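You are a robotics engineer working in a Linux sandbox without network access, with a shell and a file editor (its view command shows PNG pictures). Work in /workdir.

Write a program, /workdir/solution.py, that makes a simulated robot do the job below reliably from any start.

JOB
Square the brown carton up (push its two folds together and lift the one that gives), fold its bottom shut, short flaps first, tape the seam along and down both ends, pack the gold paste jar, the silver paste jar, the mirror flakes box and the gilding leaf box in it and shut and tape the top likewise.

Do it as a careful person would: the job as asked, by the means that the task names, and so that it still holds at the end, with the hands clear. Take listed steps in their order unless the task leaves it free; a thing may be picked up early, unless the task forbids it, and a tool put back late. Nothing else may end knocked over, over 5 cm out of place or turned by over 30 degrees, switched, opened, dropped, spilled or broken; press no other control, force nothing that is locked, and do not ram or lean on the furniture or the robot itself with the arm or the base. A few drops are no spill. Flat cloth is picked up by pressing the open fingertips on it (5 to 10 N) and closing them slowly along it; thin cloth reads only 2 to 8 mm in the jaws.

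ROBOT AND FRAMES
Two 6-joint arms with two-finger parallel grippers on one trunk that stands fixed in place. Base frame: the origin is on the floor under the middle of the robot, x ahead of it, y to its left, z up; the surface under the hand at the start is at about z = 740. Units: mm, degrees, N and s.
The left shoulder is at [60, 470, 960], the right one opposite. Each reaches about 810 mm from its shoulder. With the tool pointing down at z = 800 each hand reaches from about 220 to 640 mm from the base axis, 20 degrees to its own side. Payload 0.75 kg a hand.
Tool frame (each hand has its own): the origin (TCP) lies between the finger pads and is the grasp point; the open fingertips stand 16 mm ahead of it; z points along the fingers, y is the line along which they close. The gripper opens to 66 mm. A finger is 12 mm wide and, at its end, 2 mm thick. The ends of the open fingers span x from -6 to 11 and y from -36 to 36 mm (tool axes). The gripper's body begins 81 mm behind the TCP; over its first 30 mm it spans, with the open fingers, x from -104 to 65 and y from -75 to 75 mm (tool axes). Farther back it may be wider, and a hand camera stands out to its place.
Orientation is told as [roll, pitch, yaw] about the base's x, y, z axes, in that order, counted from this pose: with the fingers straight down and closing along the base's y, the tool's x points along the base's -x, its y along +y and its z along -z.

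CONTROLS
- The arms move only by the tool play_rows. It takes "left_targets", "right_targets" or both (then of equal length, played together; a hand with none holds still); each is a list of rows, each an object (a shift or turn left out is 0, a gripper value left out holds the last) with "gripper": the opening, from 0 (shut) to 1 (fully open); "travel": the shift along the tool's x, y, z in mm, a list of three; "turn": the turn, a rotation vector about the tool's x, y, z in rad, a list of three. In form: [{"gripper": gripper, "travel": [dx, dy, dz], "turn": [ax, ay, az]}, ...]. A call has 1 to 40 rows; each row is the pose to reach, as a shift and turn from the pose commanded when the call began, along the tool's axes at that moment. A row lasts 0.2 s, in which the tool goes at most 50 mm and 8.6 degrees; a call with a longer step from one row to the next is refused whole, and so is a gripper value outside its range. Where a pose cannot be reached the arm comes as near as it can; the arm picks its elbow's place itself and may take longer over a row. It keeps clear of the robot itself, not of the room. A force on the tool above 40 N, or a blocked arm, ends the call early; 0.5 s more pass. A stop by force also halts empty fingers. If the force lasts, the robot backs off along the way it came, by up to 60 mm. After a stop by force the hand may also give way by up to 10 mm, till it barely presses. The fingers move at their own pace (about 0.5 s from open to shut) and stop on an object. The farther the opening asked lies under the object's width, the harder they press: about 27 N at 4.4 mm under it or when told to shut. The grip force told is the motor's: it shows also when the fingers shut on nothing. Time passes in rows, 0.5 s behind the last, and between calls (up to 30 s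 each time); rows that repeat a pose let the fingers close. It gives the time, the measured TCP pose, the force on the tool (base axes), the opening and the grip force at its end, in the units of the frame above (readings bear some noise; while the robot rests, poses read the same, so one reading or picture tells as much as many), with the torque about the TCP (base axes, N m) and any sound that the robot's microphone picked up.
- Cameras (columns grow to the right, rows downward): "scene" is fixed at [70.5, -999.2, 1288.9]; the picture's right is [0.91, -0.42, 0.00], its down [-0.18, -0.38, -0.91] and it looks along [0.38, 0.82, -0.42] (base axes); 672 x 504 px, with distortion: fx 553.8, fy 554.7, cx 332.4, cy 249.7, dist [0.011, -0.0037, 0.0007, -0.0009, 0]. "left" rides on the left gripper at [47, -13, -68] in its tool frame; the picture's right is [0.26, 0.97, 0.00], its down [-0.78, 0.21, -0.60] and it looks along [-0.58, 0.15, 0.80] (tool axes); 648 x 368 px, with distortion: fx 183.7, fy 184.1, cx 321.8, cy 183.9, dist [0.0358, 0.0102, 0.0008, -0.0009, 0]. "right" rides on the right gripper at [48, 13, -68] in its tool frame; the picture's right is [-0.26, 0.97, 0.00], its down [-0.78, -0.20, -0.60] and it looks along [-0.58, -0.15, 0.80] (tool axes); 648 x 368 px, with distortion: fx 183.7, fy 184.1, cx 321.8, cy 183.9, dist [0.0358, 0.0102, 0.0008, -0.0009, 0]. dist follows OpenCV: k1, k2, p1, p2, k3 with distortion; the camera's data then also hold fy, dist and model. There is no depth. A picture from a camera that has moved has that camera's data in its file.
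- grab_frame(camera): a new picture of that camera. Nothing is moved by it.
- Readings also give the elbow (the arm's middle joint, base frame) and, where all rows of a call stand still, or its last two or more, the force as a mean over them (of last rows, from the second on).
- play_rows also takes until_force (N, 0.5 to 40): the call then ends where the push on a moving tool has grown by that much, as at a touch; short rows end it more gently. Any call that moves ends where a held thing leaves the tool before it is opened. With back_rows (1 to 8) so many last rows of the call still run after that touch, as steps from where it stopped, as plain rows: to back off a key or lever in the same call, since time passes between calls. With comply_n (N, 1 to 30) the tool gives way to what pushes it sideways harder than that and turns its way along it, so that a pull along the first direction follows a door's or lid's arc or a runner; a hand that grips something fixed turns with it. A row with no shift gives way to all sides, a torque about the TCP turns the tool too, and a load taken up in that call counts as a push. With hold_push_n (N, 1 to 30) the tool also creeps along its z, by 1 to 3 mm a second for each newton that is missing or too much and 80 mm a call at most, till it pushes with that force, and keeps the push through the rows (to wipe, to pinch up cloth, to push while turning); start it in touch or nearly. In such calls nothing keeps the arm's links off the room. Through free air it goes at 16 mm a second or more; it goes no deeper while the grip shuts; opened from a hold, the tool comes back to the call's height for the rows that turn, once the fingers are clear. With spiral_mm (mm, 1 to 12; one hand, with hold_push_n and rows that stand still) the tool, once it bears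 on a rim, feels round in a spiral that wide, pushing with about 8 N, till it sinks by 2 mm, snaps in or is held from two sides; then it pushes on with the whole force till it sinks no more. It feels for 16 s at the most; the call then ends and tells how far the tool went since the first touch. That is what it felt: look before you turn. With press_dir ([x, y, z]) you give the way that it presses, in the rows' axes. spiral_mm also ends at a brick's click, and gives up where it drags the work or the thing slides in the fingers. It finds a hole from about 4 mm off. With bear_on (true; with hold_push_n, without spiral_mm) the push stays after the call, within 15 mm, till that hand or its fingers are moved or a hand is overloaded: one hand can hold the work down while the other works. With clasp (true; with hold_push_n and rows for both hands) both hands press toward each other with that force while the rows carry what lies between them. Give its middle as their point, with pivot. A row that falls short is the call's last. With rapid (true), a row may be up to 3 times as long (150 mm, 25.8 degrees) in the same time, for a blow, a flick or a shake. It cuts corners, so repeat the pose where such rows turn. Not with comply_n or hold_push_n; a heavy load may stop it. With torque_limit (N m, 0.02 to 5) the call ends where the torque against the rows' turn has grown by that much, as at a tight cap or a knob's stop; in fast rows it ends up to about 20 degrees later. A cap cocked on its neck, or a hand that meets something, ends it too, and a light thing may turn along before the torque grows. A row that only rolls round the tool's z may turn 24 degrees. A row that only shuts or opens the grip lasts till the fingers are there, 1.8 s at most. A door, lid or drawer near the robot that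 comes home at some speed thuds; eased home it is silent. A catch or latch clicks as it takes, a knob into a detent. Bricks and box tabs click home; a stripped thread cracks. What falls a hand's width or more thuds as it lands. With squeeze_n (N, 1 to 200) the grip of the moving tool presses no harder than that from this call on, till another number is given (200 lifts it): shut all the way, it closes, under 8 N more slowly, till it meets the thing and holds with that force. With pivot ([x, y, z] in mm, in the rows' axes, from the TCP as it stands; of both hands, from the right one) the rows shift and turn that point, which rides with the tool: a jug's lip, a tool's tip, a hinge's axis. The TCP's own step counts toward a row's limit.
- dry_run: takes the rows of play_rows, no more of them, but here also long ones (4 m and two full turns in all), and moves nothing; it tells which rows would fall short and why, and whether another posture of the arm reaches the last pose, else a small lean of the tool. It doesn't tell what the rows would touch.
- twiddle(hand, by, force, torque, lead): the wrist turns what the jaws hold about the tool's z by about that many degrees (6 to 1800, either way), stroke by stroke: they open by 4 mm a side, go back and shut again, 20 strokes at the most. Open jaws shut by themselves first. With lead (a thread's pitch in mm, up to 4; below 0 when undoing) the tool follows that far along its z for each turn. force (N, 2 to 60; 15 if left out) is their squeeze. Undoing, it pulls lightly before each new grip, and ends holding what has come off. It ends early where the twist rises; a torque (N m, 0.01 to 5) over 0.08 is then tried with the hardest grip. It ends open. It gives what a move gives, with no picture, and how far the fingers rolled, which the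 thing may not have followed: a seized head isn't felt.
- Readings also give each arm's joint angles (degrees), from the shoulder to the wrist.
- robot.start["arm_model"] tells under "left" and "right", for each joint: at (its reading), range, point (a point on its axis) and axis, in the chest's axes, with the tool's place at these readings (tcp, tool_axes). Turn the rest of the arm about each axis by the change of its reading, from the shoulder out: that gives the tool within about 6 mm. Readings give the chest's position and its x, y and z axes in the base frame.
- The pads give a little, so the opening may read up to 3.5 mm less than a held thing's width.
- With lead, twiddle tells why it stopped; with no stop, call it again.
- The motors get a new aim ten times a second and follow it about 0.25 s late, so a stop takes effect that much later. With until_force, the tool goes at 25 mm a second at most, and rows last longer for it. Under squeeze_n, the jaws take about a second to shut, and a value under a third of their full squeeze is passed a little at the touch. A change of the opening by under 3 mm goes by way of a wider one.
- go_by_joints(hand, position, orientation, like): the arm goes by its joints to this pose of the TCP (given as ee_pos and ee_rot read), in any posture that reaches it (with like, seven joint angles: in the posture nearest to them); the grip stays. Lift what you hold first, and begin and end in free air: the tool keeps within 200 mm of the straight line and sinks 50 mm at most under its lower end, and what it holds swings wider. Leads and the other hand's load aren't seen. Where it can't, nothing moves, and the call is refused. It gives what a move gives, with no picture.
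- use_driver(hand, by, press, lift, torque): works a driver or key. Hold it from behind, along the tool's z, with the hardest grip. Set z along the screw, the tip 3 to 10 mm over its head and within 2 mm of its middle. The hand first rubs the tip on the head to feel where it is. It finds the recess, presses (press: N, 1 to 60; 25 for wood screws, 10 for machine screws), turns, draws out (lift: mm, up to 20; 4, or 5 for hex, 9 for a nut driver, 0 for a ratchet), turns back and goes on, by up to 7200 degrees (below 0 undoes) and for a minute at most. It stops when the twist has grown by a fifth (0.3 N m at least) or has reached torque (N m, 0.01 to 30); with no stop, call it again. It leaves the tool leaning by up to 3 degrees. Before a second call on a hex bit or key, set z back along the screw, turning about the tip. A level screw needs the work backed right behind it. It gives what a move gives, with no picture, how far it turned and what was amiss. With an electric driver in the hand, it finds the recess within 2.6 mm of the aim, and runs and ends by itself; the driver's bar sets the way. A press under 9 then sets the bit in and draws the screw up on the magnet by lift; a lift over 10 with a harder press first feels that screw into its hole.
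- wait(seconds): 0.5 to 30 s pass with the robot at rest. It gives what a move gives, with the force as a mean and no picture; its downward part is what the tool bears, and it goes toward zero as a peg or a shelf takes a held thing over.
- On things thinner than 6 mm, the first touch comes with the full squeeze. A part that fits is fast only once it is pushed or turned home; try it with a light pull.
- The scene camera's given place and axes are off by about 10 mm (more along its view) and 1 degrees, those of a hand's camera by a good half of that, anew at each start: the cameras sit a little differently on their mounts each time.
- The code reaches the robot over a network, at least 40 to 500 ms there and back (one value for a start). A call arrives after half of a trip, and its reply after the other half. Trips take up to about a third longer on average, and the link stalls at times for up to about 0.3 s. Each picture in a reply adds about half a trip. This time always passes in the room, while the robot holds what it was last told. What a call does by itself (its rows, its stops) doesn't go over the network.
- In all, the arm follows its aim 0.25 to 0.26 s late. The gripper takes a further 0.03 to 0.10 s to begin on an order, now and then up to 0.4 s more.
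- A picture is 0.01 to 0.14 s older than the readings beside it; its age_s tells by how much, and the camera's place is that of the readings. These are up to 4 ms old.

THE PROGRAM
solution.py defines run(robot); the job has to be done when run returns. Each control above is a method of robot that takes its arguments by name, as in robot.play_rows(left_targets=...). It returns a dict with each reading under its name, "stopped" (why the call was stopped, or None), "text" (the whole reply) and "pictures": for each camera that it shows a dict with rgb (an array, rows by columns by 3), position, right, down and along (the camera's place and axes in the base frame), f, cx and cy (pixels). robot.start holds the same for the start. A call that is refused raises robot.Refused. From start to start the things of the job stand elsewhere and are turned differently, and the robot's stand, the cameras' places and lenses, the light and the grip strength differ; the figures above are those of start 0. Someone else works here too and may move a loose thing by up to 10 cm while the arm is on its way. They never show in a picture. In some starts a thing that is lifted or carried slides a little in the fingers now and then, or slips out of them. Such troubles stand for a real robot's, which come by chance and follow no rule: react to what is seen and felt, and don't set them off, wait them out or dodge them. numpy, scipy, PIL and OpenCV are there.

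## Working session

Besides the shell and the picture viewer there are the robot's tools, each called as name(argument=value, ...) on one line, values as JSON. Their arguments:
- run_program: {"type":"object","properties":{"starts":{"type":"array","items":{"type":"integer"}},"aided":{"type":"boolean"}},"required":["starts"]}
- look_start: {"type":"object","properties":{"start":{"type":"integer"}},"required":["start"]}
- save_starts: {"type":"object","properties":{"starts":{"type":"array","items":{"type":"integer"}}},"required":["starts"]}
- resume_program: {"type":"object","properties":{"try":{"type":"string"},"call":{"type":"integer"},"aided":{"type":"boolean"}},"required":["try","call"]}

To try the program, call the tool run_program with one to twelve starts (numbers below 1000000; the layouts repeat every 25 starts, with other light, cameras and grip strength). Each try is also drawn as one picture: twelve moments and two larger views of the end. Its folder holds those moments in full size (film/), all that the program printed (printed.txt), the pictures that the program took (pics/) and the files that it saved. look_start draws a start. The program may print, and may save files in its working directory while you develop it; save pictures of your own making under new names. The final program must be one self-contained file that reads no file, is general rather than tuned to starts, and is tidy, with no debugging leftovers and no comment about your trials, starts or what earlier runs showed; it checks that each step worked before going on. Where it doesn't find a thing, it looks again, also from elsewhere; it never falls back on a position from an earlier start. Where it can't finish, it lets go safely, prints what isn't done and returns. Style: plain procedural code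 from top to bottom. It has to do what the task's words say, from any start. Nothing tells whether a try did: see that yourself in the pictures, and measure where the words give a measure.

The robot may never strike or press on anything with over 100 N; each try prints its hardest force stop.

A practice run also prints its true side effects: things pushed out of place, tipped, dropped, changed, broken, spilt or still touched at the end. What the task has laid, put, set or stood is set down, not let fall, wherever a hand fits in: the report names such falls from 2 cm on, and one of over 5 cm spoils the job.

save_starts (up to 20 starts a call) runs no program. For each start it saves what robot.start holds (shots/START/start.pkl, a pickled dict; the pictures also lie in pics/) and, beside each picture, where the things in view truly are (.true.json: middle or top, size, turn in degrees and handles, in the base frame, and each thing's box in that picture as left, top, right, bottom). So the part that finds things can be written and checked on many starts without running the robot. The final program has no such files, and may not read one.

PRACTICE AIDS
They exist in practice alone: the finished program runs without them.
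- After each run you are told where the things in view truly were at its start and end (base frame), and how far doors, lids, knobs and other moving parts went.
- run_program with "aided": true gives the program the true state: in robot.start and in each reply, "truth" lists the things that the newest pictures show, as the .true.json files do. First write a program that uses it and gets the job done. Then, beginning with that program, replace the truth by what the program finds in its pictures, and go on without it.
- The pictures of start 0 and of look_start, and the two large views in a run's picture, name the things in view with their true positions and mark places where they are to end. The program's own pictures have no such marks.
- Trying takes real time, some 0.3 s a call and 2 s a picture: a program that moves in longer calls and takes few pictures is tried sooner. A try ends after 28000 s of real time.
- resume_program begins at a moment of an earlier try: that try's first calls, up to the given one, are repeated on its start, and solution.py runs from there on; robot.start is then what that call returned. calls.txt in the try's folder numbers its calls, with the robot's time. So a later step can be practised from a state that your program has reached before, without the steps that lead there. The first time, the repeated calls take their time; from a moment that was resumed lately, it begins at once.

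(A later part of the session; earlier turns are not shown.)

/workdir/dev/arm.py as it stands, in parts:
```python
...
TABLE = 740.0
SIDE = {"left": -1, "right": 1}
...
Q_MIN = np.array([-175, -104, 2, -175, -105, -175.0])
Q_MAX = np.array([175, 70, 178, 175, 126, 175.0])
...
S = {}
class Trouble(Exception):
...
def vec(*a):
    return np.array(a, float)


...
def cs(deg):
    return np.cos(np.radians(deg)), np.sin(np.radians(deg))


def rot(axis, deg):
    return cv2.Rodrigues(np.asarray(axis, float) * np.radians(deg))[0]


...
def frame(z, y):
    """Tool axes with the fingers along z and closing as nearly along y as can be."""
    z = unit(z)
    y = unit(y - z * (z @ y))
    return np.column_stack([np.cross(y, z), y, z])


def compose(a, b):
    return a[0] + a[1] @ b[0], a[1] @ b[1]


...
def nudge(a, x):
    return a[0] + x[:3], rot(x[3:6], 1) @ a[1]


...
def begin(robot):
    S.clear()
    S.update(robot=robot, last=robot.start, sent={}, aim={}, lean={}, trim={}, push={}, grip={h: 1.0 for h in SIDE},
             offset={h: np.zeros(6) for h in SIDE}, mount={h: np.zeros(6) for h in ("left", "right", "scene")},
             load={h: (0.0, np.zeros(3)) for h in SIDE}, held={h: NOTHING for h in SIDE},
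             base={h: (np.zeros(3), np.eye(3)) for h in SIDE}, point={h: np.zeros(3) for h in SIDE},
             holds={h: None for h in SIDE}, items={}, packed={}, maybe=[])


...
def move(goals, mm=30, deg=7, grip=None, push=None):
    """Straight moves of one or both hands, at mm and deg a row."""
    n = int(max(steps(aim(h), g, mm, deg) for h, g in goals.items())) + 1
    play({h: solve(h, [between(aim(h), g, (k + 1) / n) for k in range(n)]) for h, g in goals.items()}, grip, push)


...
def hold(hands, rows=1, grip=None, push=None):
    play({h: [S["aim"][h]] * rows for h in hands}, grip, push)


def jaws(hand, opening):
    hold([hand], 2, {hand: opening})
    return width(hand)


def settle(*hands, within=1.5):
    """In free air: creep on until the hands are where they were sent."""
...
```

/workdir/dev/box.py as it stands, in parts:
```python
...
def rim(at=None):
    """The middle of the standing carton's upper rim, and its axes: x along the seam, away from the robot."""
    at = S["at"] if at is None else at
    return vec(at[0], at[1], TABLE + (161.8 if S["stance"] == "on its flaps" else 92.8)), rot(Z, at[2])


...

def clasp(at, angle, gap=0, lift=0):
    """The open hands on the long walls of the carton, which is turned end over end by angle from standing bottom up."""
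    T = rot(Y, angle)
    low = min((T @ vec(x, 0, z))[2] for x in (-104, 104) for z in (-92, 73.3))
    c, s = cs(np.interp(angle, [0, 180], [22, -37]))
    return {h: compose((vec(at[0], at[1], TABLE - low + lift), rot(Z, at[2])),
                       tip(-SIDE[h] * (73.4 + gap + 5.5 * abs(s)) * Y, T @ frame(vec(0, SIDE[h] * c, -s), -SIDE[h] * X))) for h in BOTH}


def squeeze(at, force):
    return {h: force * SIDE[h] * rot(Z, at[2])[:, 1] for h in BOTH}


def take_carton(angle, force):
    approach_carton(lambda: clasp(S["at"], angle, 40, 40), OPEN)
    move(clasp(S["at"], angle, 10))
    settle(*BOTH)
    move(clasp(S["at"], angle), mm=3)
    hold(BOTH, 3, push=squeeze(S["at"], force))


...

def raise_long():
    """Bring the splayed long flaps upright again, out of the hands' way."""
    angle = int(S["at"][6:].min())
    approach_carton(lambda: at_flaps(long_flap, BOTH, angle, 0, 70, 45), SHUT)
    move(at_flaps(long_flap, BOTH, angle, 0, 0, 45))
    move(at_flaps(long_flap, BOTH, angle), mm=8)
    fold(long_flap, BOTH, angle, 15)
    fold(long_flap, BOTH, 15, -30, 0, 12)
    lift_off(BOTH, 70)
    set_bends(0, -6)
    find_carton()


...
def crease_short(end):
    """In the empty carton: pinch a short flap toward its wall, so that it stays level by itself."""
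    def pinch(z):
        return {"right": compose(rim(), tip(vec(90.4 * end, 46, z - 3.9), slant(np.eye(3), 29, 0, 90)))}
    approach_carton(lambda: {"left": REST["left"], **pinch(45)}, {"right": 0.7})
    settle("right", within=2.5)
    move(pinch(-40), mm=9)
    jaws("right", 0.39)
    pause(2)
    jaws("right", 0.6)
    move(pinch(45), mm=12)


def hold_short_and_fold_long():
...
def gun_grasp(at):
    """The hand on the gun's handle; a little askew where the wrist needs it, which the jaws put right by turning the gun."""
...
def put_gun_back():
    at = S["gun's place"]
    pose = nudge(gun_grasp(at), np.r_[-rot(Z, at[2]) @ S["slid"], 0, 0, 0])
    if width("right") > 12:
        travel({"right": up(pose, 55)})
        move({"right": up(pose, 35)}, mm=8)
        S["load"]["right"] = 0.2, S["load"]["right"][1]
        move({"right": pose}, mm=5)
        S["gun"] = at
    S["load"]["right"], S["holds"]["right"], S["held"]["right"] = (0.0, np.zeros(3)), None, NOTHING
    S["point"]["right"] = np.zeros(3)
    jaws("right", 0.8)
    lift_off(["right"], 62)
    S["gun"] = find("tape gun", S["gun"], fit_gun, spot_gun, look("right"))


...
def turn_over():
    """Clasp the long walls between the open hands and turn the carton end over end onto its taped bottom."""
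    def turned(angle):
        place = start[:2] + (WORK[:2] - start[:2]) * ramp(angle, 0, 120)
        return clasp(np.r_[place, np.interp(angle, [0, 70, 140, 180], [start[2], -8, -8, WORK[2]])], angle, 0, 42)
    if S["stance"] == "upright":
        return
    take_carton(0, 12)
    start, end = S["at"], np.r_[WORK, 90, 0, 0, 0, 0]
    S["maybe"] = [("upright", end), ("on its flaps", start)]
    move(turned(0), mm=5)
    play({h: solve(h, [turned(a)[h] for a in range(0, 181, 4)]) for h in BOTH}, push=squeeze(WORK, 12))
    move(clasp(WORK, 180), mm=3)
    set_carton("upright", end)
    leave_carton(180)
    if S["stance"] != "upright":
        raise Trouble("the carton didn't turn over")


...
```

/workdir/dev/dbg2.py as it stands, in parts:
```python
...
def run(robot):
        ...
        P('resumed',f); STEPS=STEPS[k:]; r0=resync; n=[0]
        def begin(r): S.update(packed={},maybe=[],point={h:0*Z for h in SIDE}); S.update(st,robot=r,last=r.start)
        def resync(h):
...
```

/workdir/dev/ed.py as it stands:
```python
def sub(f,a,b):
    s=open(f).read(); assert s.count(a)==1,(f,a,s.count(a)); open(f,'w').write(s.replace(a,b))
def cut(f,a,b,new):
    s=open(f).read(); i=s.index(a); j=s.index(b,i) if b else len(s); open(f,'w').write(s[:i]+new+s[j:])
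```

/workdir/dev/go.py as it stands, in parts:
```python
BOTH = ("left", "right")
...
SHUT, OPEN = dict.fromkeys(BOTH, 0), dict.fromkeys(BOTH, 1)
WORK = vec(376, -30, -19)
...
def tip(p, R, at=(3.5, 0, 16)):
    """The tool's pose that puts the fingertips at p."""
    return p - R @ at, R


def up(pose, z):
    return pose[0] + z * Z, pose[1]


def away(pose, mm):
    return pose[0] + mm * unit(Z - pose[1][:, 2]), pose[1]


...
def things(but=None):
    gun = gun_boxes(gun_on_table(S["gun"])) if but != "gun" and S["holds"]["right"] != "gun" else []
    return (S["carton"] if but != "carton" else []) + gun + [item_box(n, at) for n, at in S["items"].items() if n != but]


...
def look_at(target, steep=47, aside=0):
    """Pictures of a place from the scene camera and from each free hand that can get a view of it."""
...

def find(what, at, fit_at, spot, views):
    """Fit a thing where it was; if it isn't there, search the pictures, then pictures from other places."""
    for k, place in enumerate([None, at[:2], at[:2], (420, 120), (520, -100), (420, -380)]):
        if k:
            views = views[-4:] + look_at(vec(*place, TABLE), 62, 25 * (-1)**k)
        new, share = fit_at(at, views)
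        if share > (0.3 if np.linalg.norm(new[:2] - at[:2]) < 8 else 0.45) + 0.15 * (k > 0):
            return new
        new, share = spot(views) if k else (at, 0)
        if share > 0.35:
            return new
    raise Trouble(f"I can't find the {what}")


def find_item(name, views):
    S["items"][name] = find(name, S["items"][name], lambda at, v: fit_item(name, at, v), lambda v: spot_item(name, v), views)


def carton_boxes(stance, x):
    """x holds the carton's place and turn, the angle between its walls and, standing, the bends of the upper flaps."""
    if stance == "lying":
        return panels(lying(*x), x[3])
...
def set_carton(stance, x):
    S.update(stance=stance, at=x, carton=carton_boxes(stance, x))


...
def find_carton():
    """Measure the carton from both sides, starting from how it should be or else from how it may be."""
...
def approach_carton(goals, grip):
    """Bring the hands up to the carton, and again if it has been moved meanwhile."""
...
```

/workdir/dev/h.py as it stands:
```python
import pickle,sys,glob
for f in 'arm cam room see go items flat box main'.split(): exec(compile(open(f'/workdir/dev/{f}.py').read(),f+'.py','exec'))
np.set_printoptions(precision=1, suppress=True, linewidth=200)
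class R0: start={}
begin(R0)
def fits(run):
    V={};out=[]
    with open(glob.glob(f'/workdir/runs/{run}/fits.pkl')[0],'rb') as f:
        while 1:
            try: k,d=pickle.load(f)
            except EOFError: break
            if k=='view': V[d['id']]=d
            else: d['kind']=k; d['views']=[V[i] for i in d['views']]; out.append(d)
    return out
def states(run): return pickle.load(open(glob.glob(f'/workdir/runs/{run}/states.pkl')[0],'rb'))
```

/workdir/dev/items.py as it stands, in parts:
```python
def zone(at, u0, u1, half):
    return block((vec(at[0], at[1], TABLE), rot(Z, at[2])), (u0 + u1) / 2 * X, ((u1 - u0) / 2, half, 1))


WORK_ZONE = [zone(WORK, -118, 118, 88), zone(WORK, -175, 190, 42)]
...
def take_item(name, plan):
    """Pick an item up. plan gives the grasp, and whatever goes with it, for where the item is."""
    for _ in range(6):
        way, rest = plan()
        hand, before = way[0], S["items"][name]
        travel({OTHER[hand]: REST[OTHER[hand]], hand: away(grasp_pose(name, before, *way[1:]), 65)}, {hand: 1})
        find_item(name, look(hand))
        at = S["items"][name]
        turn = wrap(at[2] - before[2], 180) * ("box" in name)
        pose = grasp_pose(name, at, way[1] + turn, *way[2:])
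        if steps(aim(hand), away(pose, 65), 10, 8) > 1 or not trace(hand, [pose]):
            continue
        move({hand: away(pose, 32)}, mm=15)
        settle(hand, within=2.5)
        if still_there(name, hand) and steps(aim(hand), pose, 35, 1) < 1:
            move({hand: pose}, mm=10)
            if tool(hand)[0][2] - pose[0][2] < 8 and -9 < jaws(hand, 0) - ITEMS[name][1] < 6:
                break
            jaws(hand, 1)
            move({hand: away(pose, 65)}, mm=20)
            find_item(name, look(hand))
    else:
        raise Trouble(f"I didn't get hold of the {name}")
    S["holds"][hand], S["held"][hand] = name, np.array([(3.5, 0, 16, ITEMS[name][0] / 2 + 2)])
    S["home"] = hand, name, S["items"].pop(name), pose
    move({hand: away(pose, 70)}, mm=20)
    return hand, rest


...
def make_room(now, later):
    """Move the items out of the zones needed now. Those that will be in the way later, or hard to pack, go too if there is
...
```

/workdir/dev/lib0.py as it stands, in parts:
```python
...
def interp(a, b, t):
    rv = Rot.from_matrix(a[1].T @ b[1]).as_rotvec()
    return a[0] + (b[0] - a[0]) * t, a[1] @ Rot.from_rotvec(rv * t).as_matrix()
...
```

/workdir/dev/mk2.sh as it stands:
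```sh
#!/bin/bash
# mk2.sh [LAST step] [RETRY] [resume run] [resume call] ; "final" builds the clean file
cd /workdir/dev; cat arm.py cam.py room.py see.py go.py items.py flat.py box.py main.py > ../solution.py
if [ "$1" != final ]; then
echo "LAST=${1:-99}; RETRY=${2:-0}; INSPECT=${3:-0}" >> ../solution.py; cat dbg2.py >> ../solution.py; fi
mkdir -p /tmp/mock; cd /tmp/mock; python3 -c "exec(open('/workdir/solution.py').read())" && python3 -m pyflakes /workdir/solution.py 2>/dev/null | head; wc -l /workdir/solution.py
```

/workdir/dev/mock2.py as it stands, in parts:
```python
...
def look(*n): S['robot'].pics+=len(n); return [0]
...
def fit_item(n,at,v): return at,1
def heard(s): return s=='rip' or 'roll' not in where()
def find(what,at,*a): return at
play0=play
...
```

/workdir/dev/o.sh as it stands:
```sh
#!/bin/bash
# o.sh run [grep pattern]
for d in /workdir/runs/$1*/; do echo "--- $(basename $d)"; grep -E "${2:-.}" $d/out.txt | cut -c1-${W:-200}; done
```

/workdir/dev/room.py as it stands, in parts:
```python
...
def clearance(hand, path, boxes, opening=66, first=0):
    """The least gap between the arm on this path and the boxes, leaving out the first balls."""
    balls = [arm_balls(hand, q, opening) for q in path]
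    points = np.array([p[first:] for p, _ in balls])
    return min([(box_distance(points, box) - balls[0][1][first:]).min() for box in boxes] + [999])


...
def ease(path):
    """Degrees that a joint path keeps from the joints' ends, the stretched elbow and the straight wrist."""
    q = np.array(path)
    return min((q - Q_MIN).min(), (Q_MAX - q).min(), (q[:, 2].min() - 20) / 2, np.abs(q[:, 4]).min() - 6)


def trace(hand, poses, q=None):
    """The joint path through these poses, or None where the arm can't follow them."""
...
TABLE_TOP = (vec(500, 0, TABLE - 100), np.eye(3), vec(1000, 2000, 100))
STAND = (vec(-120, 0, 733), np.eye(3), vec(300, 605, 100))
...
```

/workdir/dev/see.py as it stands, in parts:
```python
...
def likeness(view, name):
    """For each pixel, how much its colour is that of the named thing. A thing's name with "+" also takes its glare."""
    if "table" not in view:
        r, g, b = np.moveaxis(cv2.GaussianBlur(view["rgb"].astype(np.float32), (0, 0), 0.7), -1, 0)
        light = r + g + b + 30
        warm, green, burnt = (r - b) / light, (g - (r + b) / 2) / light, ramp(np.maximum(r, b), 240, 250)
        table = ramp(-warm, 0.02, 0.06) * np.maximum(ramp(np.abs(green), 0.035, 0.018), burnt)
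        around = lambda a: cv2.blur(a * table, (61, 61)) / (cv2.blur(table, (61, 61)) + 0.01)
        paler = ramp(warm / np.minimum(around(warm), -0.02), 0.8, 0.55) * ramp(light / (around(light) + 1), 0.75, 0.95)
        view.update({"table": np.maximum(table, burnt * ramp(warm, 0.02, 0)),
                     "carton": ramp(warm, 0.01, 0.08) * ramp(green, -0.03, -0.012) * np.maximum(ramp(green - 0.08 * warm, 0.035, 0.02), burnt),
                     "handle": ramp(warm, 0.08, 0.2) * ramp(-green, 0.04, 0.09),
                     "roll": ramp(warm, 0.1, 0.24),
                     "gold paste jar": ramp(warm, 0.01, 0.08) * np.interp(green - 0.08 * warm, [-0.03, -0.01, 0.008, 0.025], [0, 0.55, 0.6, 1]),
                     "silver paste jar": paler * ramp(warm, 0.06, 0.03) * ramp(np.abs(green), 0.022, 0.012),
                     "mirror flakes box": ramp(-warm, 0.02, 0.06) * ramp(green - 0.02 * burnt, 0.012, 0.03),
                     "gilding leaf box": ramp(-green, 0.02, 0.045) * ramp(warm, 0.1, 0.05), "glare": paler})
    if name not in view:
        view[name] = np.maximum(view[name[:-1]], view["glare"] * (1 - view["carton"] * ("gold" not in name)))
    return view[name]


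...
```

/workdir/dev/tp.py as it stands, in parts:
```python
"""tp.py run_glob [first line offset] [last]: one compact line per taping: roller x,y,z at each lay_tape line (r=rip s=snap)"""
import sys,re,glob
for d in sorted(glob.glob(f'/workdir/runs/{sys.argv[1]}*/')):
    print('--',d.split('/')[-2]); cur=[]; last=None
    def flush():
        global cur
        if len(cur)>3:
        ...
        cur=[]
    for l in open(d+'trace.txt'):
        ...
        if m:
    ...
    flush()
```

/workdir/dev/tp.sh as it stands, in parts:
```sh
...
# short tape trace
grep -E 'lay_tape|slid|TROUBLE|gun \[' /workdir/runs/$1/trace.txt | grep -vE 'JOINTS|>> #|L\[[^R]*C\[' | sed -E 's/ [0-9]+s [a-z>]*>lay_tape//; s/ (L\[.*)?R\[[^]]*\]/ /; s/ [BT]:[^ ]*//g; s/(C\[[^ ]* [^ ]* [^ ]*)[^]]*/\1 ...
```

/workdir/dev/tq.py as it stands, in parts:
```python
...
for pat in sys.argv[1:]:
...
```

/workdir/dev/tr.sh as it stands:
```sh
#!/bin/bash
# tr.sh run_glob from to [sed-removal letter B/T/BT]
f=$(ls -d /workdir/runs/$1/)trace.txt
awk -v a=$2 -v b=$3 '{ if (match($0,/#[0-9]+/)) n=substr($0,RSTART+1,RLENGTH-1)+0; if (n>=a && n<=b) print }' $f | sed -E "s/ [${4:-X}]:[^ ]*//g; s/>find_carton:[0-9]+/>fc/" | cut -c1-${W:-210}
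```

```bash
cd /workdir/dev; ./tr.sh 057_start139 291 299 BT | cut -c1-180; ./tr.sh 057_start142 364 372 BT | cut -c1-190; python3 tp.py 057_start140 6 21 | sed -n 2p | cut -c1-330; python3 tq.py 057 | cut -c1-50 | tr '\n' ' '; cat > t15.py <<'E'
exec(open('h.py').read())
def cl(at,angle,gap,lift,pitch,u):
    T = rot(Y, angle); low = min((T @ vec(x, 0, z))[2] for x in (-104, 104) for z in (-92, 73.3)); c,s=cs(pitch)
    return {h: compose((vec(at[0], at[1], TABLE - low + lift), rot(Z, at[2])), tip(u*X-SIDE[h] * (73.4 + gap + 5.5 * abs(s)) * Y, T @ frame(vec(0, SIDE[h] * c, -s), -SIDE[h] * X))) for h in BOTH}
rng=np.random.default_rng(0); ats=WORK+rng.uniform(-1,1,(200,3))*(80,80,30)
for angle,opts in (0,[(22,0),(37,0),(50,0),(37,40),(50,40)]),(180,[(-37,0),(-50,0),(-50,40),(-60,0)]):
  for p,u in opts:
    ok=[all((lambda q:bool(q) and min((np.array(q)-Q_MIN).min(),(Q_MAX-np.array(q)).min())>1.5 and clearance(h,q,[STAND])>0)(trace(h,[cl(at,angle,g,l,p,u)[h] for g,l in((40,40),(10,0),(0,0))]+[cl(at+(WORK-at)*t,angle,0,0,p,u)[h] for t in np.linspace(0,1,9)])) for h in BOTH) for at in ats]
    print(angle,p,u,np.mean(ok))
E
python3 t15.py
```

```text
#291 484s tape>put_gun_back:1648 R[364 -630 804]e[-3 1 -6]F[0 -2 -2]w21.8 q141 C[373 -28 -18 90 116 0] gun[3 1 -3][0 3 -5] roller[390 -521 -131]  
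#292 486s tape>put_gun_back:1649 R[364 -630 786]e[-3 2 -4]F[-3 1 2]w21.8 q141 C[373 -28 -18 90 116 0] gun[1 1 -2][0 -1 -4] roller[390 -519 -136]  
#293 488s tape>put_gun_back:1651 R[365 -631 757]e[-2 0 2]F[-17 9 24]w21.6 q140 C[373 -28 -18 90 116 0] gun[-1 1 -1][-1 -8 -3] roller[390 -515 -134]  
#294 489s tape>put_gun_back:1655 R[365 -631 757]e[-2 0 2]F[-14 6 19]w21.6 q140 C[373 -28 -18 90 116 0]  
>> #295 STOPPED tape>put_gun_back:1655 stopped in row 2 (right hand): the force on the tool passed its limit at 43 N (the readings are from after the stop); the commanded pose is n
#295 490s tape>put_gun_back:1655 R[366 -629 758]e[-1 3 3]F[0 0 1]w28.3 q140 C[373 -28 -18 90 116 0]  
#296 491s tape>put_gun_back:1655 C[373 -28 -18 90 116 0]  
#297 492s tape>put_gun_back:1655 C[373 -28 -18 90 116 0]  
>> TROUBLE Trouble('stopped in row 2 (right hand): the force on the tool passed its limit at 43 N (the readings are from after the stop); the commanded pose is now the measured one
#298 494s >get_clear:1862 L[309 371 1098]e[-1 1 -2]F[-5 2 -6]w0.0 q100 C[373 -28 -18 90 116 0]  
#299 496s >get_clear:1862 R[343 -634 824]e[0 0 0]F[5 -3 -5]w53.2 q143 C[373 -28 -18 90 116 0]  
>>   #364 sil pack>take>find:944 [442 150 -61] moved[0 0 1] sh0.77 err[0 2 0]
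#365 610s pack>take_item:1071 L[442 152 778]e[1 0 1]F[-6 3 2]w66.0 q99 C[370 -33 -18 90 47 0] gol[67 -37 -68]t0 
#366 612s pack>take_item:1072 L[443 151 778]e[2 -1 2]F[-4 3 3]w50.2 q99 C[370 -33 -18 90 47 0] gol[67 -37 -68]t0 
#367 613s pack>take_item:1081 L[432 160 844]e[0 1 -1]F[6 -5 -4]w50.2 q101 C[370 -33 -18 90 47 0] gol[67 -37 -68]t0 sil[2 203 -8]t0 
>> #368 STOPPED >pack:1829 stopped in row 9 (left hand): the held thing left the tool; the commanded pose is now the measured one
>> #368 heard >pack:1829 thud
>> #368 JOINTS >pack:1829 left [45 23 81 5 61 -20] [54 44 45 14 80 -55]
#368 616s >pack:1829 L[412 96 942]e[42 128 -6]F[7 -8 -1]w0.0 q81 C[370 -33 -18 90 47 0] gol[67 -37 -68]t0 sil[-12 204 -75]t0 thud
#369 616s >pack:1829 C[370 -33 -18 90 47 0] gol[67 -37 -68]t0 sil[-12 204 -75]t0 
#370 617s >pack:1829 C[370 -33 -18 90 47 0] gol[67 -37 -68]t0 sil[-12 204 -75]t0 
>> TROUBLE Trouble('stopped in row 9 (left hand): the held thing left the tool; the commanded pose is now the measured one') [('pack', 1829), ('travel', 878), ('play', 250)]
#371 619s >get_clear:1862 L[408 105 1011]e[0 1 0]F[0 -1 -4]w0.0 q74 C[370 -33 -18 90 47 0]  
#372 621s >get_clear:1862 R[312 -372 1100]e[2 -2 0]F[-6 -2 -6]w65.6 q99 C[370 -33 -18 90 47 0]  
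#177 6:103,-1,41 6:136,-3,27 7:137,-4,27 7:114,-3,-39 7:114,1,-24r 7:115,2,-23 7:113,2,0 7:115,16,-43 7:114,19,-27r 7:115,15,-26 7:114,15,-4 7:116,0,-44 7:114,0,-31r 7:115,-1,-31 7:116,0,-9 7:116,-1,-7r 7:142,7,-44s 7:116,7,-47 7:115,12,-46r 7:115,12,-30 7:115,12,-9r 8:115,12,-9 8:99,10,10 9:86,8,11 10:86,8,11 10:85,8,11r 11:53,
0 15 roller[91,-101,57]±[4,7,4] slid[0,2,-4]±[4,2, 4 15 roller[95,-1,35]±[4,7,4] slid[0,1,-4]±[4,2,3] 6 15 roller[127,1,19]±[4,4,4] slid[0,1,-4]±[4,2,3] 7 15 roller[115,4,-12]±[1,4,5] slid[2,2,-3]±[4,2,3 8 15 roller[97,6,10]±[8,4,3] slid[2,2,-4]±[4,2,3]  9 15 roller[82,4,11]±[6,4,2] slid[3,1,-4]±[4,2,3]  10 15 roller[81,4,10]±[6,4,0] slid[3,1,-3]±[4,2,3] 11 15 roller[46,3,10]±[6,4,1] slid[3,1,-4]±[4,2,3] 20 15 roller[-69,5,10]±[6,4,1] slid[2,1,-3]±[4,2,3 22 15 roller[-81,3,10]±[6,4,1] slid[1,1,-3]±[4,2,3 23 15 roller[-94,2,9]±[8,3,2] slid[1,1,-3]±[4,2,3] 24 15 roller[-100,4,10]±[6,5,2] slid[2,0,-3]±[4,2, 25 15 roller[-128,3,3]±[4,4,4] slid[2,0,-3]±[4,3,3 26 15 roller[-117,1,-42]±[1,7,4] slid[2,-1,-2]±[3, 28 15 roller[-120,-2,-39]±[2,7,4] slid[2,-1,-2]±[3 33 15 roller[-155,-3,-44]±[4,7,4] slid[2,-1,-2]±[4 34 15 roller[-158,-1,53]±[5,5,5] slid[3,1,-3]±[4,2 0 22 0 0.62
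0 37 0 0.725
0 50 0 0.645
0 37 40 0.66
0 50 40 0.625
180 -37 0 0.705
180 -50 0 0.625
180 -50 40 0.62
180 -60 0 0.72
```

```bash
cd /workdir/dev; cat >> t15.py <<'E'
def good(h,at,angle,p,u): return (lambda q:bool(q) and min((np.array(q)-Q_MIN).min(),(Q_MAX-np.array(q)).min())>1.5 and clearance(h,q,[STAND])>0)(trace(h,[cl(at,angle,g,l,p,u)[h] for g,l in((40,40),(10,0),(0,0))]+[cl(at+(WORK-at)*t,angle,0,0,p,u)[h] for t in np.linspace(0,1,9)]))
for angle,sg in (0,1),(180,-1):
    for us in (0,),(0,40,-40):
        ok=np.array([any(all(any(good(h,at,angle,sg*p,u) for p in (22,37,50,62)) for h in BOTH) for u in us) for at in ats]); print(angle,us,ok.mean(),(ats-WORK)[~ok].mean(0))
E
python3 t15.py | tail -4
```

```text
0 (0,) 0.91 [ 45.4 -13.8 -23.9]
0 (0, 40, -40) 0.975 [ 61.9 -41.9 -22.2]
180 (0,) 0.73 [  0.5  16.7 -22.4]
180 (0, 40, -40) 0.75 [ -1.   17.8 -23. ]
```

```bash
cd /workdir/dev; python3 - <<'E'
exec(open('ed.py').read())
sub('box.py','def clasp(at, angle, gap=0, lift=0):','def clasp(angle, at, gap=0, lift=0):')
cut('box.py','def take_carton','def raise_long','''def take_carton(hands, force):
    approach_carton(lambda: hands(S["at"], 40, 40), OPEN)
    move(hands(S["at"], 10))
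    settle(*BOTH)
    move(hands(S["at"]), mm=3)
    hold(BOTH, 3, push=squeeze(S["at"], force))


def leave_carton(hands):
    move(hands(WORK, 20), mm=5, push=squeeze(WORK, 0))
    move(hands(WORK, 60, 130))
    find_carton()


def flanks(ways, at, gap=0, lift=0):
    """The open hands on the standing carton's long walls; a way is a place along the wall, a pitch and which side is up."""
    return {h: compose(rim(at), tip(vec(u, -SIDE[h] * (73.4 + gap + 5.5 * cs(pitch)[1]), lift - 45),
                                    frame(vec(0, SIDE[h] * cs(pitch)[0], -cs(pitch)[1]), side * X))) for h, (u, pitch, side) in ways.items()}


def can_slide(hand, way):
    places = [(S["at"], 40, 40), *[(at,) for at in np.linspace(S["at"][:3], WORK, 9)], (WORK, 30, 40), (WORK, 45, 85), (WORK, 60, 130)]
    path = trace(hand, [flanks({hand: way}, *place)[hand] for place in places])
    return bool(path) and ease(path) > 2 and min(clearance(hand, path, things("carton") + [STAND, TABLE_TOP]),
                                                 clearance(hand, path[1:2], S["carton"], first=12)) > 0


def bring_back():
    """Slide the standing carton to the work place if it has strayed."""
    force = 4 + 1.5 * len(S["packed"])
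    for u in 0, 0, 40, -40:
        if np.linalg.norm(S["at"][:2] - WORK[:2]) < 20 and abs(S["at"][2] - WORK[2]) < 11:
            return
        make_room(WORK_ZONE + [zone(S["at"], -118, 118, 88)], [])
        ways = {h: next((way for way in product([u], (37, 22, 50, 62), (1, -1)) if can_slide(h, way)), None) for h in BOTH}
        if all(ways.values()):
            take_carton(partial(flanks, ways), force)
            move(flanks(ways, WORK), mm=6, deg=2, push=squeeze(WORK, force))
            set_carton(S["stance"], np.r_[WORK, S["at"][3:]])
            leave_carton(partial(flanks, ways))


''')
sub('box.py','''        return clasp(np.r_[place, np.interp(angle, [0, 70, 140, 180], [start[2], -8, -8, WORK[2]])], angle, 0, 42)''',
'''        return clasp(angle, np.r_[place, np.interp(angle, [0, 70, 140, 180], [start[2], -8, -8, WORK[2]])], 0, 42)''')
sub('box.py','take_carton(0, 12)','take_carton(partial(clasp, 0), 12)')
sub('box.py','move(clasp(WORK, 180), mm=3)','move(clasp(180, WORK), mm=3)')
sub('box.py','leave_carton(180)','leave_carton(partial(clasp, 180))')
sub('box.py','''    def pinch(z):
        return {"right": compose(rim(), tip(vec(90.4 * end, 46, z - 3.9)''','''    def pinch(z, u=90.4):
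        return {"right": compose(rim(), tip(vec(u * end, 46, z - 3.9)''')
sub('box.py','''    jaws("right", 0.6)
    move(pinch(45), mm=12)
''','''    jaws("right", 0.6)
    move(pinch(0, 80), mm=8, grip={"right": 1})
    move(pinch(45, 80), mm=15)
''')
sub('box.py','''so that it stays level by itself."""''','''so that it stays level by itself. The jaws open wide as they
    rise, or the flap's spring would wedge the carton between them."""''')
sub('box.py','''    pose = nudge(gun_grasp(at), np.r_[-rot(Z, at[2]) @ S["slid"], 0, 0, 0])''','''    pose = nudge(gun_grasp(at), np.r_[2 * Z - rot(Z, at[2]) @ S["slid"], 0, 0, 0])''')
cut('go.py','def find(what','def find_item','''def find(what, at, fit_at, spot, views):
    """Fit a thing where it was; if it isn't there, search pictures from other places. Once those have shown that a thing
    is merely hard to make out from close by, a faint match will do."""
    for k, place in enumerate([None, at[:2], at[:2], (420, 120), (520, -100), (420, -380)]):
        if k:
            views = views[-4:] + look_at(vec(*place, TABLE), 62, 25 * (-1)**k)
        new, share = fit_at(at, views)
        moved = np.linalg.norm(new[:2] - at[:2])
        if not k and share > (0.3 if moved < 7 else 0.45):
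            return new
        if not k and share > 0.1 and moved < 13 and what in S["faint"]:
            return at
        if k and share < 0.55:
            new, share = spot(views)
        if k and share > 0.35:
            S["faint"] += [what] * int(np.linalg.norm(new[:2] - at[:2]) < 6)
            return new
    raise Trouble(f"I can't find the {what}")


''')
sub('arm.py','packed={}, maybe=[])','packed={}, maybe=[], faint=[])')
sub('items.py','''            move({hand: away(pose, 65)}, mm=20)
            find_item(name, look(hand))
    else:''','''            move({hand: away(pose, 65)}, mm=20)
            find_item(name, [])
    else:''')
sub('dbg2.py','S.update(packed={},maybe=[],','S.update(packed={},maybe=[],faint=[],')
E
cat > t15.py <<'E'
exec(open('h.py').read())
st=states('057_start149'); rng=np.random.default_rng(0); ats=WORK+rng.uniform(-1,1,(100,3))*(70,70,28)
for n,(k,s) in st.items():
  if k in(3,4,6,11,12):
    S.update(s); ok=[]; b=S['at'][3:].copy()
    if k==11: b[3:]=-6
    for at in ats:
        set_carton(S['stance'],np.r_[at,b]); ok.append(any(all(any(can_slide(h,w) for w in product([u],(37,22,50,62),(1,-1))) for h in BOTH) for u in (0,40,-40)))
    set_carton(S['stance'],np.r_[WORK+(22,0,0),b]); ok=np.array(ok); print(k,ok.mean(),(ats-WORK)[~ok].mean(0),[next((w for w in product([0],(37,22,50,62),(1,-1)) if can_slide(h,w)),None) for h in BOTH])
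E
python3 t15.py; sed -n '/100/,+12p' mock2.py | tail -30 | cut -c1-220
```

```text
3 0.98 [ 47.9 -38.  -23.1] [(0, 37, 1), (0, 37, 1)]
4 0.98 [ 47.9 -38.  -23.1] [(0, 37, 1), (0, 37, 1)]
6 0.99 [-68.6 -18.9 -23.6] [(0, 37, 1), (0, 37, 1)]
11 0.99 [-68.6 -18.9 -23.6] [(0, 37, 1), (0, 37, 1)]
12 0.99 [-68.6 -18.9 -23.6] [(0, 37, 1), (0, 37, 1)]
            if k==1: W[int(f.split('start')[1].split('/')[0])%25+100*(i>0)]={**{k:st[k] for k in('room','clutter','gun','items','offset','base','mount')},'flat':st['at'][:3]}
OUT=[]; where=lambda:'>'.join(f'{f.name}' for f in traceback.extract_stack() if f.filename[-7:] in('flat.py','tems.py','/box.py') or f.name in('travel','look_at'))[-40:]+':%d'%[f.lineno for f in traceback.extract_stack()
class M:
    def __init__(s,n): s.start=pickle.load(open(f'/workdir/shots/{n%100}/start.pkl','rb')); s.r=dict(s.start,stopped=None,heard='rip snap'); s.n=0; s.pics=0
    def done(s):
        for h in S['aim']:
            q=S['aim'][h]-S['offset'][h]; p,R=fk(h,q); s.r[h+'_joint angles']=list(np.insert(q,2,0))
            s.r[h+'_ee_pos']=list(p); s.r[h+'_ee_rot']=list(Rot.from_matrix(R@DOWN).as_euler('xyz',degrees=True))
        return dict(s.r)
    def play_rows(s,**k):
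        w=where(); s.n+=1
        for h in SIDE:
            q=np.delete(s.r[h+'_joint angles'],2); jump=0
```

```bash
cd /workdir/dev; python3 - <<'E'
exec(open('ed.py').read())
cut('box.py','def flanks','def can_slide','''def flanks(ways, at, gap=0, lift=0):
    """The open hands on the standing carton's long walls; a way is a place along the wall, a pitch and which side is up."""
    def flank(out, u, pitch, side):
        c, s = cs(pitch)
        return tip(vec(u, out * (73.4 + gap + 5.5 * s), lift - 45), frame(vec(0, -out * c, -s), -out * side * X))
    return {h: compose(rim(at), flank(-SIDE[h], *way)) for h, way in ways.items()}


''')
exec(open('h.py').read())
S.update(list(states('057_start149').values())[3][1]); n='silver paste jar'; print(fit_item(n,S['items'][n],[]))
E
python3 t15.py | head -1; ./mk2.sh 4 1 0; for s in 143 128 133; do grep '==' ../runs/057_start$s/out.txt | cut -c1-40 | sed -n '4,5p;9p' | tr '\n' '|'; echo; done
```

```text
(array([496.3, 236.6,  -7.6]), 0.0)
3 0.98 [ 47.9 -38.  -23.1] [(0, 37, 1), (0, 37, 1)]
2059 /workdir/solution.py
== #138 218s fold the bottom shut C[377 |== #208 311s tape the bottom C[330 -28 -|== #244 369s tape the bottom C[330 -28 -|
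== #152 310s fold the bottom shut C[378 |== #218 452s tape the bottom C[327 21 -2|== #254 528s tape the bottom C[327 21 -2|
== #136 262s fold the bottom shut C[380 |== #198 369s tape the bottom C[391 -38 -|== #333 624s pack the silver paste jar C|
```

resume_program(try="057_start128", call=218, aided=true)

```text
start 128: the program ran to its end; ended at 895 s after 206 calls; force stops 0; side effects: none; picture: runs/058_start128/film.png
truly, at the start (base frame, mm): brown carton middle [456.0, -247.0, 742.0], turned -28.0 degrees; gold paste jar middle [372.0, -47.0, 758.0], turned 172.0 degrees; brown carton inside top [437.0, -282.0, 813.0], turned -28.0 degrees; silver paste jar middle [566.0, -46.0, 758.0], turned 27.0 degrees; mirror flakes box middle [453.0, -38.0, 757.0], turned -89.0 degrees; gilding leaf box middle [463.0, 127.0, 754.0], turned -19.0 degrees; brown carton left top flap middle [465.0, -164.0, 748.0], turned to 0.0 degrees (shut 90.0, open 0.0); brown carton left bottom flap middle [393.0, -302.0, 748.0], turned to 0.0 degrees (shut 90.0, open 0.0); brown carton front bottom flap middle [418.0, -319.0, 742.0], turned to 0.0 degrees (shut 90.0, open 0.0); brown carton front top flap middle [493.0, -175.0, 742.0], turned to 0.0 degrees (shut 90.0, open 0.0); brown carton back bottom flap middle [542.0, -384.0, 751.0], turned to 0.0 degrees (shut 90.0, open 0.0); brown carton left wall middle [429.0, -233.0, 748.0], turned to 2.0 degrees (shut 90.0, open 0.0); red tape gun middle [501.0, -562.0, 769.0], turned 20.0 degrees; brown carton right bottom flap middle [571.0, -394.0, 744.0], turned to -0.0 degrees (shut 90.0, open 0.0); brown carton back wall middle [580.0, -312.0, 751.0], turned to 178.0 degrees (shut 90.0, open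 0.0); brown carton back top flap middle [617.0, -240.0, 751.0], turned to 0.0 degrees (shut 90.0, open 0.0)
truly, at the end (base frame, mm): brown carton middle [397.0, 43.0, 856.0], turned 164.0 degrees; brown carton inside top [377.0, -26.0, 896.0], turned 164.0 degrees; silver paste jar middle [589.0, -125.0, 758.0], turned 19.0 degrees; mirror flakes box middle [563.0, 199.0, 757.0], turned -28.0 degrees; gilding leaf box middle [484.0, 149.0, 754.0], turned -36.0 degrees; brown carton back bottom flap middle [365.0, -60.0, 902.0], turned to 89.8 degrees (shut 90.0, open 0.0); brown carton right bottom flap middle [312.0, -8.0, 898.0], turned to 89.9 degrees (shut 90.0, open 0.0); brown carton front bottom flap middle [387.0, 9.0, 902.0], turned to 90.3 degrees (shut 90.0, open 0.0); brown carton back wall middle [355.0, -95.0, 856.0], turned to 91.0 degrees (shut 90.0, open 0.0); brown carton right wall middle [278.0, 2.0, 856.0], turned to 89.0 degrees (shut 90.0, open 0.0); brown carton left bottom flap middle [440.0, -43.0, 898.0], turned to 89.9 degrees (shut 90.0, open 0.0); brown carton left wall middle [474.0, -54.0, 856.0], turned to 89.0 degrees (shut 90.0, open 0.0); brown carton back top flap middle [356.0, -94.0, 775.0], turned to 0.6 degrees (shut 90.0, open 0.0); brown carton right top flap middle [279.0, 2.0, 779.0], turned to 1.0 degrees (shut 90.0, open 0.0); brown carton front top flap middle [397.0, 43.0, 775.0], turned to -0.1 degrees (shut 90.0, open 0.0); brown carton left top flap middle [474.0, -54.0, 779.0], turned to 0.0 degrees (shut 90.0, open 0.0)
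truly, parts that move: brown carton left top flap turns from 90 (shut) to 0 (open) degrees: 0 at the start, 0 to 0 on the way, 0 at the end; brown carton left bottom flap turns from 90 (shut) to 0 (open) degrees: 0 at the start, 0 to 152.4 on the way, 89.9 at the end; brown carton front bottom flap turns from 90 (shut) to 0 (open) degrees: 0 at the start, -0.2 to 90.3 on the way, 90.3 at the end; brown carton front top flap turns from 90 (shut) to 0 (open) degrees: 0 at the start, -0.3 to 2.1 on the way, -0.1 at the end; brown carton back bottom flap turns from 90 (shut) to 0 (open) degrees: 0 at the start, -9.4 to 90.4 on the way, 89.8 at the end; brown carton left wall turns from 90 (shut) to 0 (open) degrees: 2 at the start, 2 to 135 on the way, 89 at the end; brown carton right bottom flap turns from 90 (shut) to 0 (open) degrees: -0 at the start, -0 to 151.7 on the way, 89.9 at the end; brown carton back wall turns from 90 (shut) to 0 (open) degrees: 178 at the start, 45 to 178 on the way, 91 at the end
halt
```

resume_program(try="057_start143", call=138, aided=true)

```text
start 143: the program ran to its end; ended at 511 s after 165 calls; force stops 0; side effects: none; picture: runs/059_start143/film.png
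truly, at the start (base frame, mm): brown carton middle [431.0, -283.0, 742.0], turned -62.0 degrees; gold paste jar middle [350.0, -65.0, 758.0], turned 168.0 degrees; brown carton inside top [397.0, -302.0, 813.0], turned -62.0 degrees; silver paste jar middle [467.0, -95.0, 758.0], turned 41.0 degrees; mirror flakes box middle [619.0, -156.0, 757.0], turned -67.0 degrees; gilding leaf box middle [578.0, 51.0, 754.0], turned -100.0 degrees; brown carton left bottom flap middle [349.0, -294.0, 748.0], turned to 0.0 degrees (shut 90.0, open 0.0); brown carton front bottom flap middle [360.0, -322.0, 742.0], turned to 0.0 degrees (shut 90.0, open 0.0); brown carton back bottom flap middle [426.0, -445.0, 751.0], turned to 0.0 degrees (shut 90.0, open 0.0); brown carton left wall middle [417.0, -257.0, 748.0], turned to 2.0 degrees (shut 90.0, open 0.0); brown carton right bottom flap middle [444.0, -470.0, 744.0], turned to -0.0 degrees (shut 90.0, open 0.0); brown carton back wall middle [498.0, -407.0, 751.0], turned to 178.0 degrees (shut 90.0, open 0.0); brown carton left top flap middle [485.0, -220.0, 748.0], turned to 0.0 degrees (shut 90.0, open 0.0); brown carton front top flap middle [503.0, -245.0, 742.0], turned to 0.0 degrees (shut 90.0, open 0.0); brown carton back top flap middle [569.0, -368.0, 751.0], turned to 0.0 degrees (shut 90.0, open 0.0); brown carton right top flap middle [580.0, -397.0, 744.0], turned to -0.0 degrees (shut 90.0, open 0.0)
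truly, at the end (base frame, mm): brown carton middle [374.0, -149.0, 742.0], turned 110.0 degrees; gold paste jar middle [650.0, -339.0, 758.0], turned 126.0 degrees; silver paste jar middle [615.0, -257.0, 758.0], turned 19.0 degrees; mirror flakes box middle [619.0, -156.0, 757.0], turned -67.0 degrees; gilding leaf box middle [542.0, 87.0, 754.0], turned -95.0 degrees; brown carton left top flap middle [334.0, -267.0, 814.0], turned to 0.0 degrees (shut 90.0, open 0.0); brown carton back top flap middle [295.0, -170.0, 885.0], turned to 0.6 degrees (shut 90.0, open 0.0); brown carton left wall middle [407.0, -242.0, 814.0], turned to 87.2 degrees (shut 90.0, open 0.0); brown carton back wall middle [372.0, -142.0, 885.0], turned to 92.8 degrees (shut 90.0, open 0.0); brown carton left bottom flap middle [435.0, -194.0, 812.0], turned to 88.8 degrees (shut 90.0, open 0.0); brown carton back bottom flap middle [449.0, -115.0, 886.0], turned to -0.8 degrees (shut 90.0, open 0.0); brown carton front top flap middle [298.0, -176.0, 742.0], turned to 1.1 degrees (shut 90.0, open 0.0); brown carton right top flap middle [266.0, -76.0, 813.0], turned to 1.1 degrees (shut 90.0, open 0.0); brown carton right bottom flap middle [391.0, -69.0, 815.0], turned to 88.8 degrees (shut 90.0, open 0.0); brown carton right wall middle [339.0, -50.0, 814.0], turned to 87.2 degrees (shut 90.0, open 0.0); brown carton front bottom flap middle [451.0, -121.0, 746.0], turned to 6.3 degrees (shut 90.0, open 0.0)
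truly, parts that move: brown carton left bottom flap turns from 90 (shut) to 0 (open) degrees: 0 at the start, 0 to 154.9 on the way, 88.8 at the end; brown carton front bottom flap turns from 90 (shut) to 0 (open) degrees: 0 at the start, -1.7 to 16.8 on the way, 6.3 at the end; brown carton back bottom flap turns from 90 (shut) to 0 (open) degrees: 0 at the start, -9.7 to 0.2 on the way, -0.8 at the end; brown carton left wall turns from 90 (shut) to 0 (open) degrees: 2 at the start, 2 to 135 on the way, 87.2 at the end; brown carton right bottom flap turns from 90 (shut) to 0 (open) degrees: -0 at the start, -0 to 155.5 on the way, 88.8 at the end; brown carton back wall turns from 90 (shut) to 0 (open) degrees: 178 at the start, 45 to 178 on the way, 92.8 at the end; brown carton left top flap turns from 90 (shut) to 0 (open) degrees: 0 at the start, 0 to 0 on the way, 0 at the end; brown carton front top flap turns from 90 (shut) to 0 (open) degrees: 0 at the start, 0 to 8.3 on the way, 1.1 at the end
Stopped: the carton isn't as it should be. Not done: fold the bottom shut, tape the bottom, turn it over, open the top, pack the gold paste jar, pack the silver paste jar, pack the mirror flakes box, pack the gilding leaf box, fold the top shut, tape the top.
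```

```bash
cd /workdir/dev; ./tr.sh 059_start143 160 200 T | grep -v '^>>' | sed -E 's/L\[3.. 3.. 10.*q11. R/R/' | cut -c1-150 | head -32; ./o.sh 058 'TROUBLE|STOPPED|heard' | cut -c1-200;  grep 'bring_back' ../runs/058_start128/trace.txt | sed -E 's/ [BT]:[^ ]*//g' | cut -c1-170 | tail -12
```

```text
#160 250s shut>crease_short:1552 R[482 -27 882]e[3 -1 8]F[3 2 6]w46.5 q69 C[389 -34 -24 93 116 0] B:133,76,0,0  
#161 252s shut>crease_short:1553 R[482 -27 877]e[3 -2 4]F[-1 0 4]w27.4 q69 C[381 -37 -21 92 116 0] B:151,76,0,0  
#162 254s shut>crease_short:1554 R[480 -27 874]e[1 -2 0]F[-4 -3 3]w24.8 q69 C[379 -40 -19 93 116 0] B:155,76,0,0  
#163 256s shut>crease_short:1555 R[480 -27 874]e[1 -1 0]F[3 3 2]w39.6 q69 C[382 -40 -20 93 116 0] B:143,76,0,0  
#164 258s shut>crease_short:1556 R[470 -24 915]e[0 -2 2]F[0 1 -5]w65.7 q67 C[386 -39 -21 93 116 0] B:95,76,0,0  
#165 259s shut>crease_short:1557 R[469 -24 960]e[-1 -2 1]F[0 0 -4]w65.7 q62 C[386 -39 -21 93 116 0] B:95,76,0,0  
#166 261s shut>crease_short:1550 R[311 35 958]e[1 -3 -1]F[5 10 0]w46.5 q80 C[386 -39 -21 93 116 0] B:95,76,0,0  
#170 264s shut>crea>fc L[299 124 1088]e[3 1 -1]F[-3 4 -2]w65.7 q99 R[288 -179 1089]e[1 4 0]F[4 5 2]w65.7 q108 C[386 -39 -21 93 116 0] B:95,76,0,0  
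#174 266s shut>crease_short:1550 R[319 33 959]e[1 -1 1]F[-4 -9 -2]w46.5 q79 C[386 -39 -21 93 116 0] B:95,76,0,0  
#178 270s shut>crease_short:1552 R[317 35 875]e[-1 1 1]F[-2 -2 4]w41.9 q86 C[380 -34 -18 93 116 0] B:90,139,0,0  
#179 272s shut>crease_short:1553 R[317 35 874]e[-2 1 0]F[-1 0 4]w23.8 q87 C[387 -39 -19 93 116 0] B:90,156,0,0  
#180 275s shut>crease_short:1554 R[317 34 873]e[-1 0 -1]F[0 1 5]w25.7 q87 C[388 -39 -18 93 116 0] B:90,154,0,0  
#181 276s shut>crease_short:1555 R[317 34 873]e[-1 0 0]F[0 -1 0]w40.3 q87 C[387 -38 -18 93 116 0] B:90,147,0,0  
#182 278s shut>crease_short:1556 R[326 30 911]e[-1 -1 -3]F[-1 -1 -6]w66.0 q83 C[385 -30 -14 93 143 16] B:90,116,0,0  
#183 279s shut>crease_short:1557 R[328 29 958]e[1 -1 0]F[-1 -1 -5]w66.0 q79 C[387 -30 -14 93 189 16] B:90,116,0,0  
#184 281s shut>fc L[303 122 1090]e[1 4 2]F[-4 4 -2]w65.7 q98 R[292 -184 1088]e[1 2 1]F[4 4 0]w66.0 q108 C[335 -255 -30 93 320 18] B:90,116,0,0  
#188 290s shut>fc L[308 40 1126]e[0 2 1]F[-5 10 -7]w65.7 q50 R[368 -146 1122]e[0 -1 -3]F[-8 -5 -8]w66.0 q67 C[431 -205 -9 93 361 3] B:90,116,0,0  
#192 298s >shut_flaps:1593 L[142 8 1022]e[-1 0 0]F[1 -8 1]w0.0 q113 R[199 -208 1022]e[-1 0 -1]F[4 4 2]w44.2 q140 C[280 -258 -3 92 285 35] B:89,143,-0,
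#196 301s shut>fc L[144 75 1088]e[-2 -1 0]F[-2 -1 -4]w65.7 q102 R[151 -200 1105]e[0 -1 -2]F[-1 -5 -6]w66.0 q106 C[207 -270 -15 92 345 2] B:89,115,-2,0
#200 308s shut>fc L[122 1 1126]e[0 1 1]F[0 9 -6]w65.7 q60 R[186 -207 1123]e[-1 0 -2]F[-3 -4 -6]w66.0 q100 C[262 -254 6 93 363 2] B:89,115,-2,0  
--- 058_start128
TROUBLE Trouble("the tape wasn't cut") [('tape_seam', 1777), ('lay_tape', 1766)]
#320 heard get_>put_gun_back:1674 snap
#406 heard tape>lay_tape:1762 snap
#220 464s tape>bring_back:1511 L[390 142 903]e[2 -1 0]F[-4 1 1]w65.8 q96 R[271 -91 904]e[0 2 0]F[-1 1 3]w66.0 q135 C[327 21 -25 90 116 0]  
>>   #223 fit tape>bring_back:1511 w1 [326 21 -27 88 88 88 44 54] sh0.85 err[-0.7  0.2 -1.5 -2.2]
#224 468s tape>bring_back:1511 L[375 116 863]e[1 0 -1]F[1 0 3]w65.8 q97 R[285 -64 865]e[1 2 2]F[-2 -4 3]w66.0 q130 C[327 21 -26 90 116 0]  
#225 469s tape>bring_back:1511 R[284 -65 862]e[0 1 -2]F[0 1 3]w66.0 q130 C[328 22 -26 90 116 0]  
#226 470s tape>bring_back:1511 L[373 117 863]e[-1 1 0]F[7 -4 -4]w65.8 q98 R[286 -67 863]e[1 -1 -1]F[2 3 -5]w66.0 q130 C[328 22 -26 90 116 0]  
#227 472s tape>bring_back:1511 L[373 116 865]e[-1 -1 1]F[-6 2 1]w65.8 q98 R[284 -66 864]e[-1 0 1]F[4 4 -3]w66.0 q130 C[328 22 -26 90 116 0]  
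#228 473s tape>bring_back:1511 L[376 110 862]e[6 3 -2]F[3 7 4]w65.8 q97 R[288 -58 864]e[-1 -1 0]F[-8 -14 4]w66.0 q128 C[331 26 -26 91 116 0]  
#229 475s tape>bring_back:1511 R[288 -58 864]e[-1 -1 0]F[-5 -8 2]w66.0 q128 C[331 27 -26 91 116 0]  
#230 476s tape>bring_back:1511 L[376 111 862]e[7 3 -2]F[2 10 4]w66.0 q97 R[289 -57 864]e[0 0 0]F[-7 -13 6]w66.0 q128 C[332 27 -26 91 116 0]  
#231 480s tape>bring_back:1512 L[412 62 863]e[6 5 -1]F[-4 12 2]w66.0 q86 R[345 -117 863]e[-1 0 0]F[-9 -9 4]w66.0 q129 C[377 -28 -19 91 117 0]  
#232 482s tape>bring_back:1514 L[412 76 863]e[0 0 -1]F[7 -5 -4]w65.8 q88 R[339 -135 863]e[-1 1 -1]F[4 4 -3]w66.0 q133 C[376 -29 -19 91 116 0]  
#233 484s tape>bring_back:1514 L[425 112 992]e[0 -2 -2]F[0 -1 -3]w65.8 q82 R[327 -173 993]e[0 1 0]F[0 2 -4]w66.0 q130 C[376 -29 -19 91 116 0]  
```

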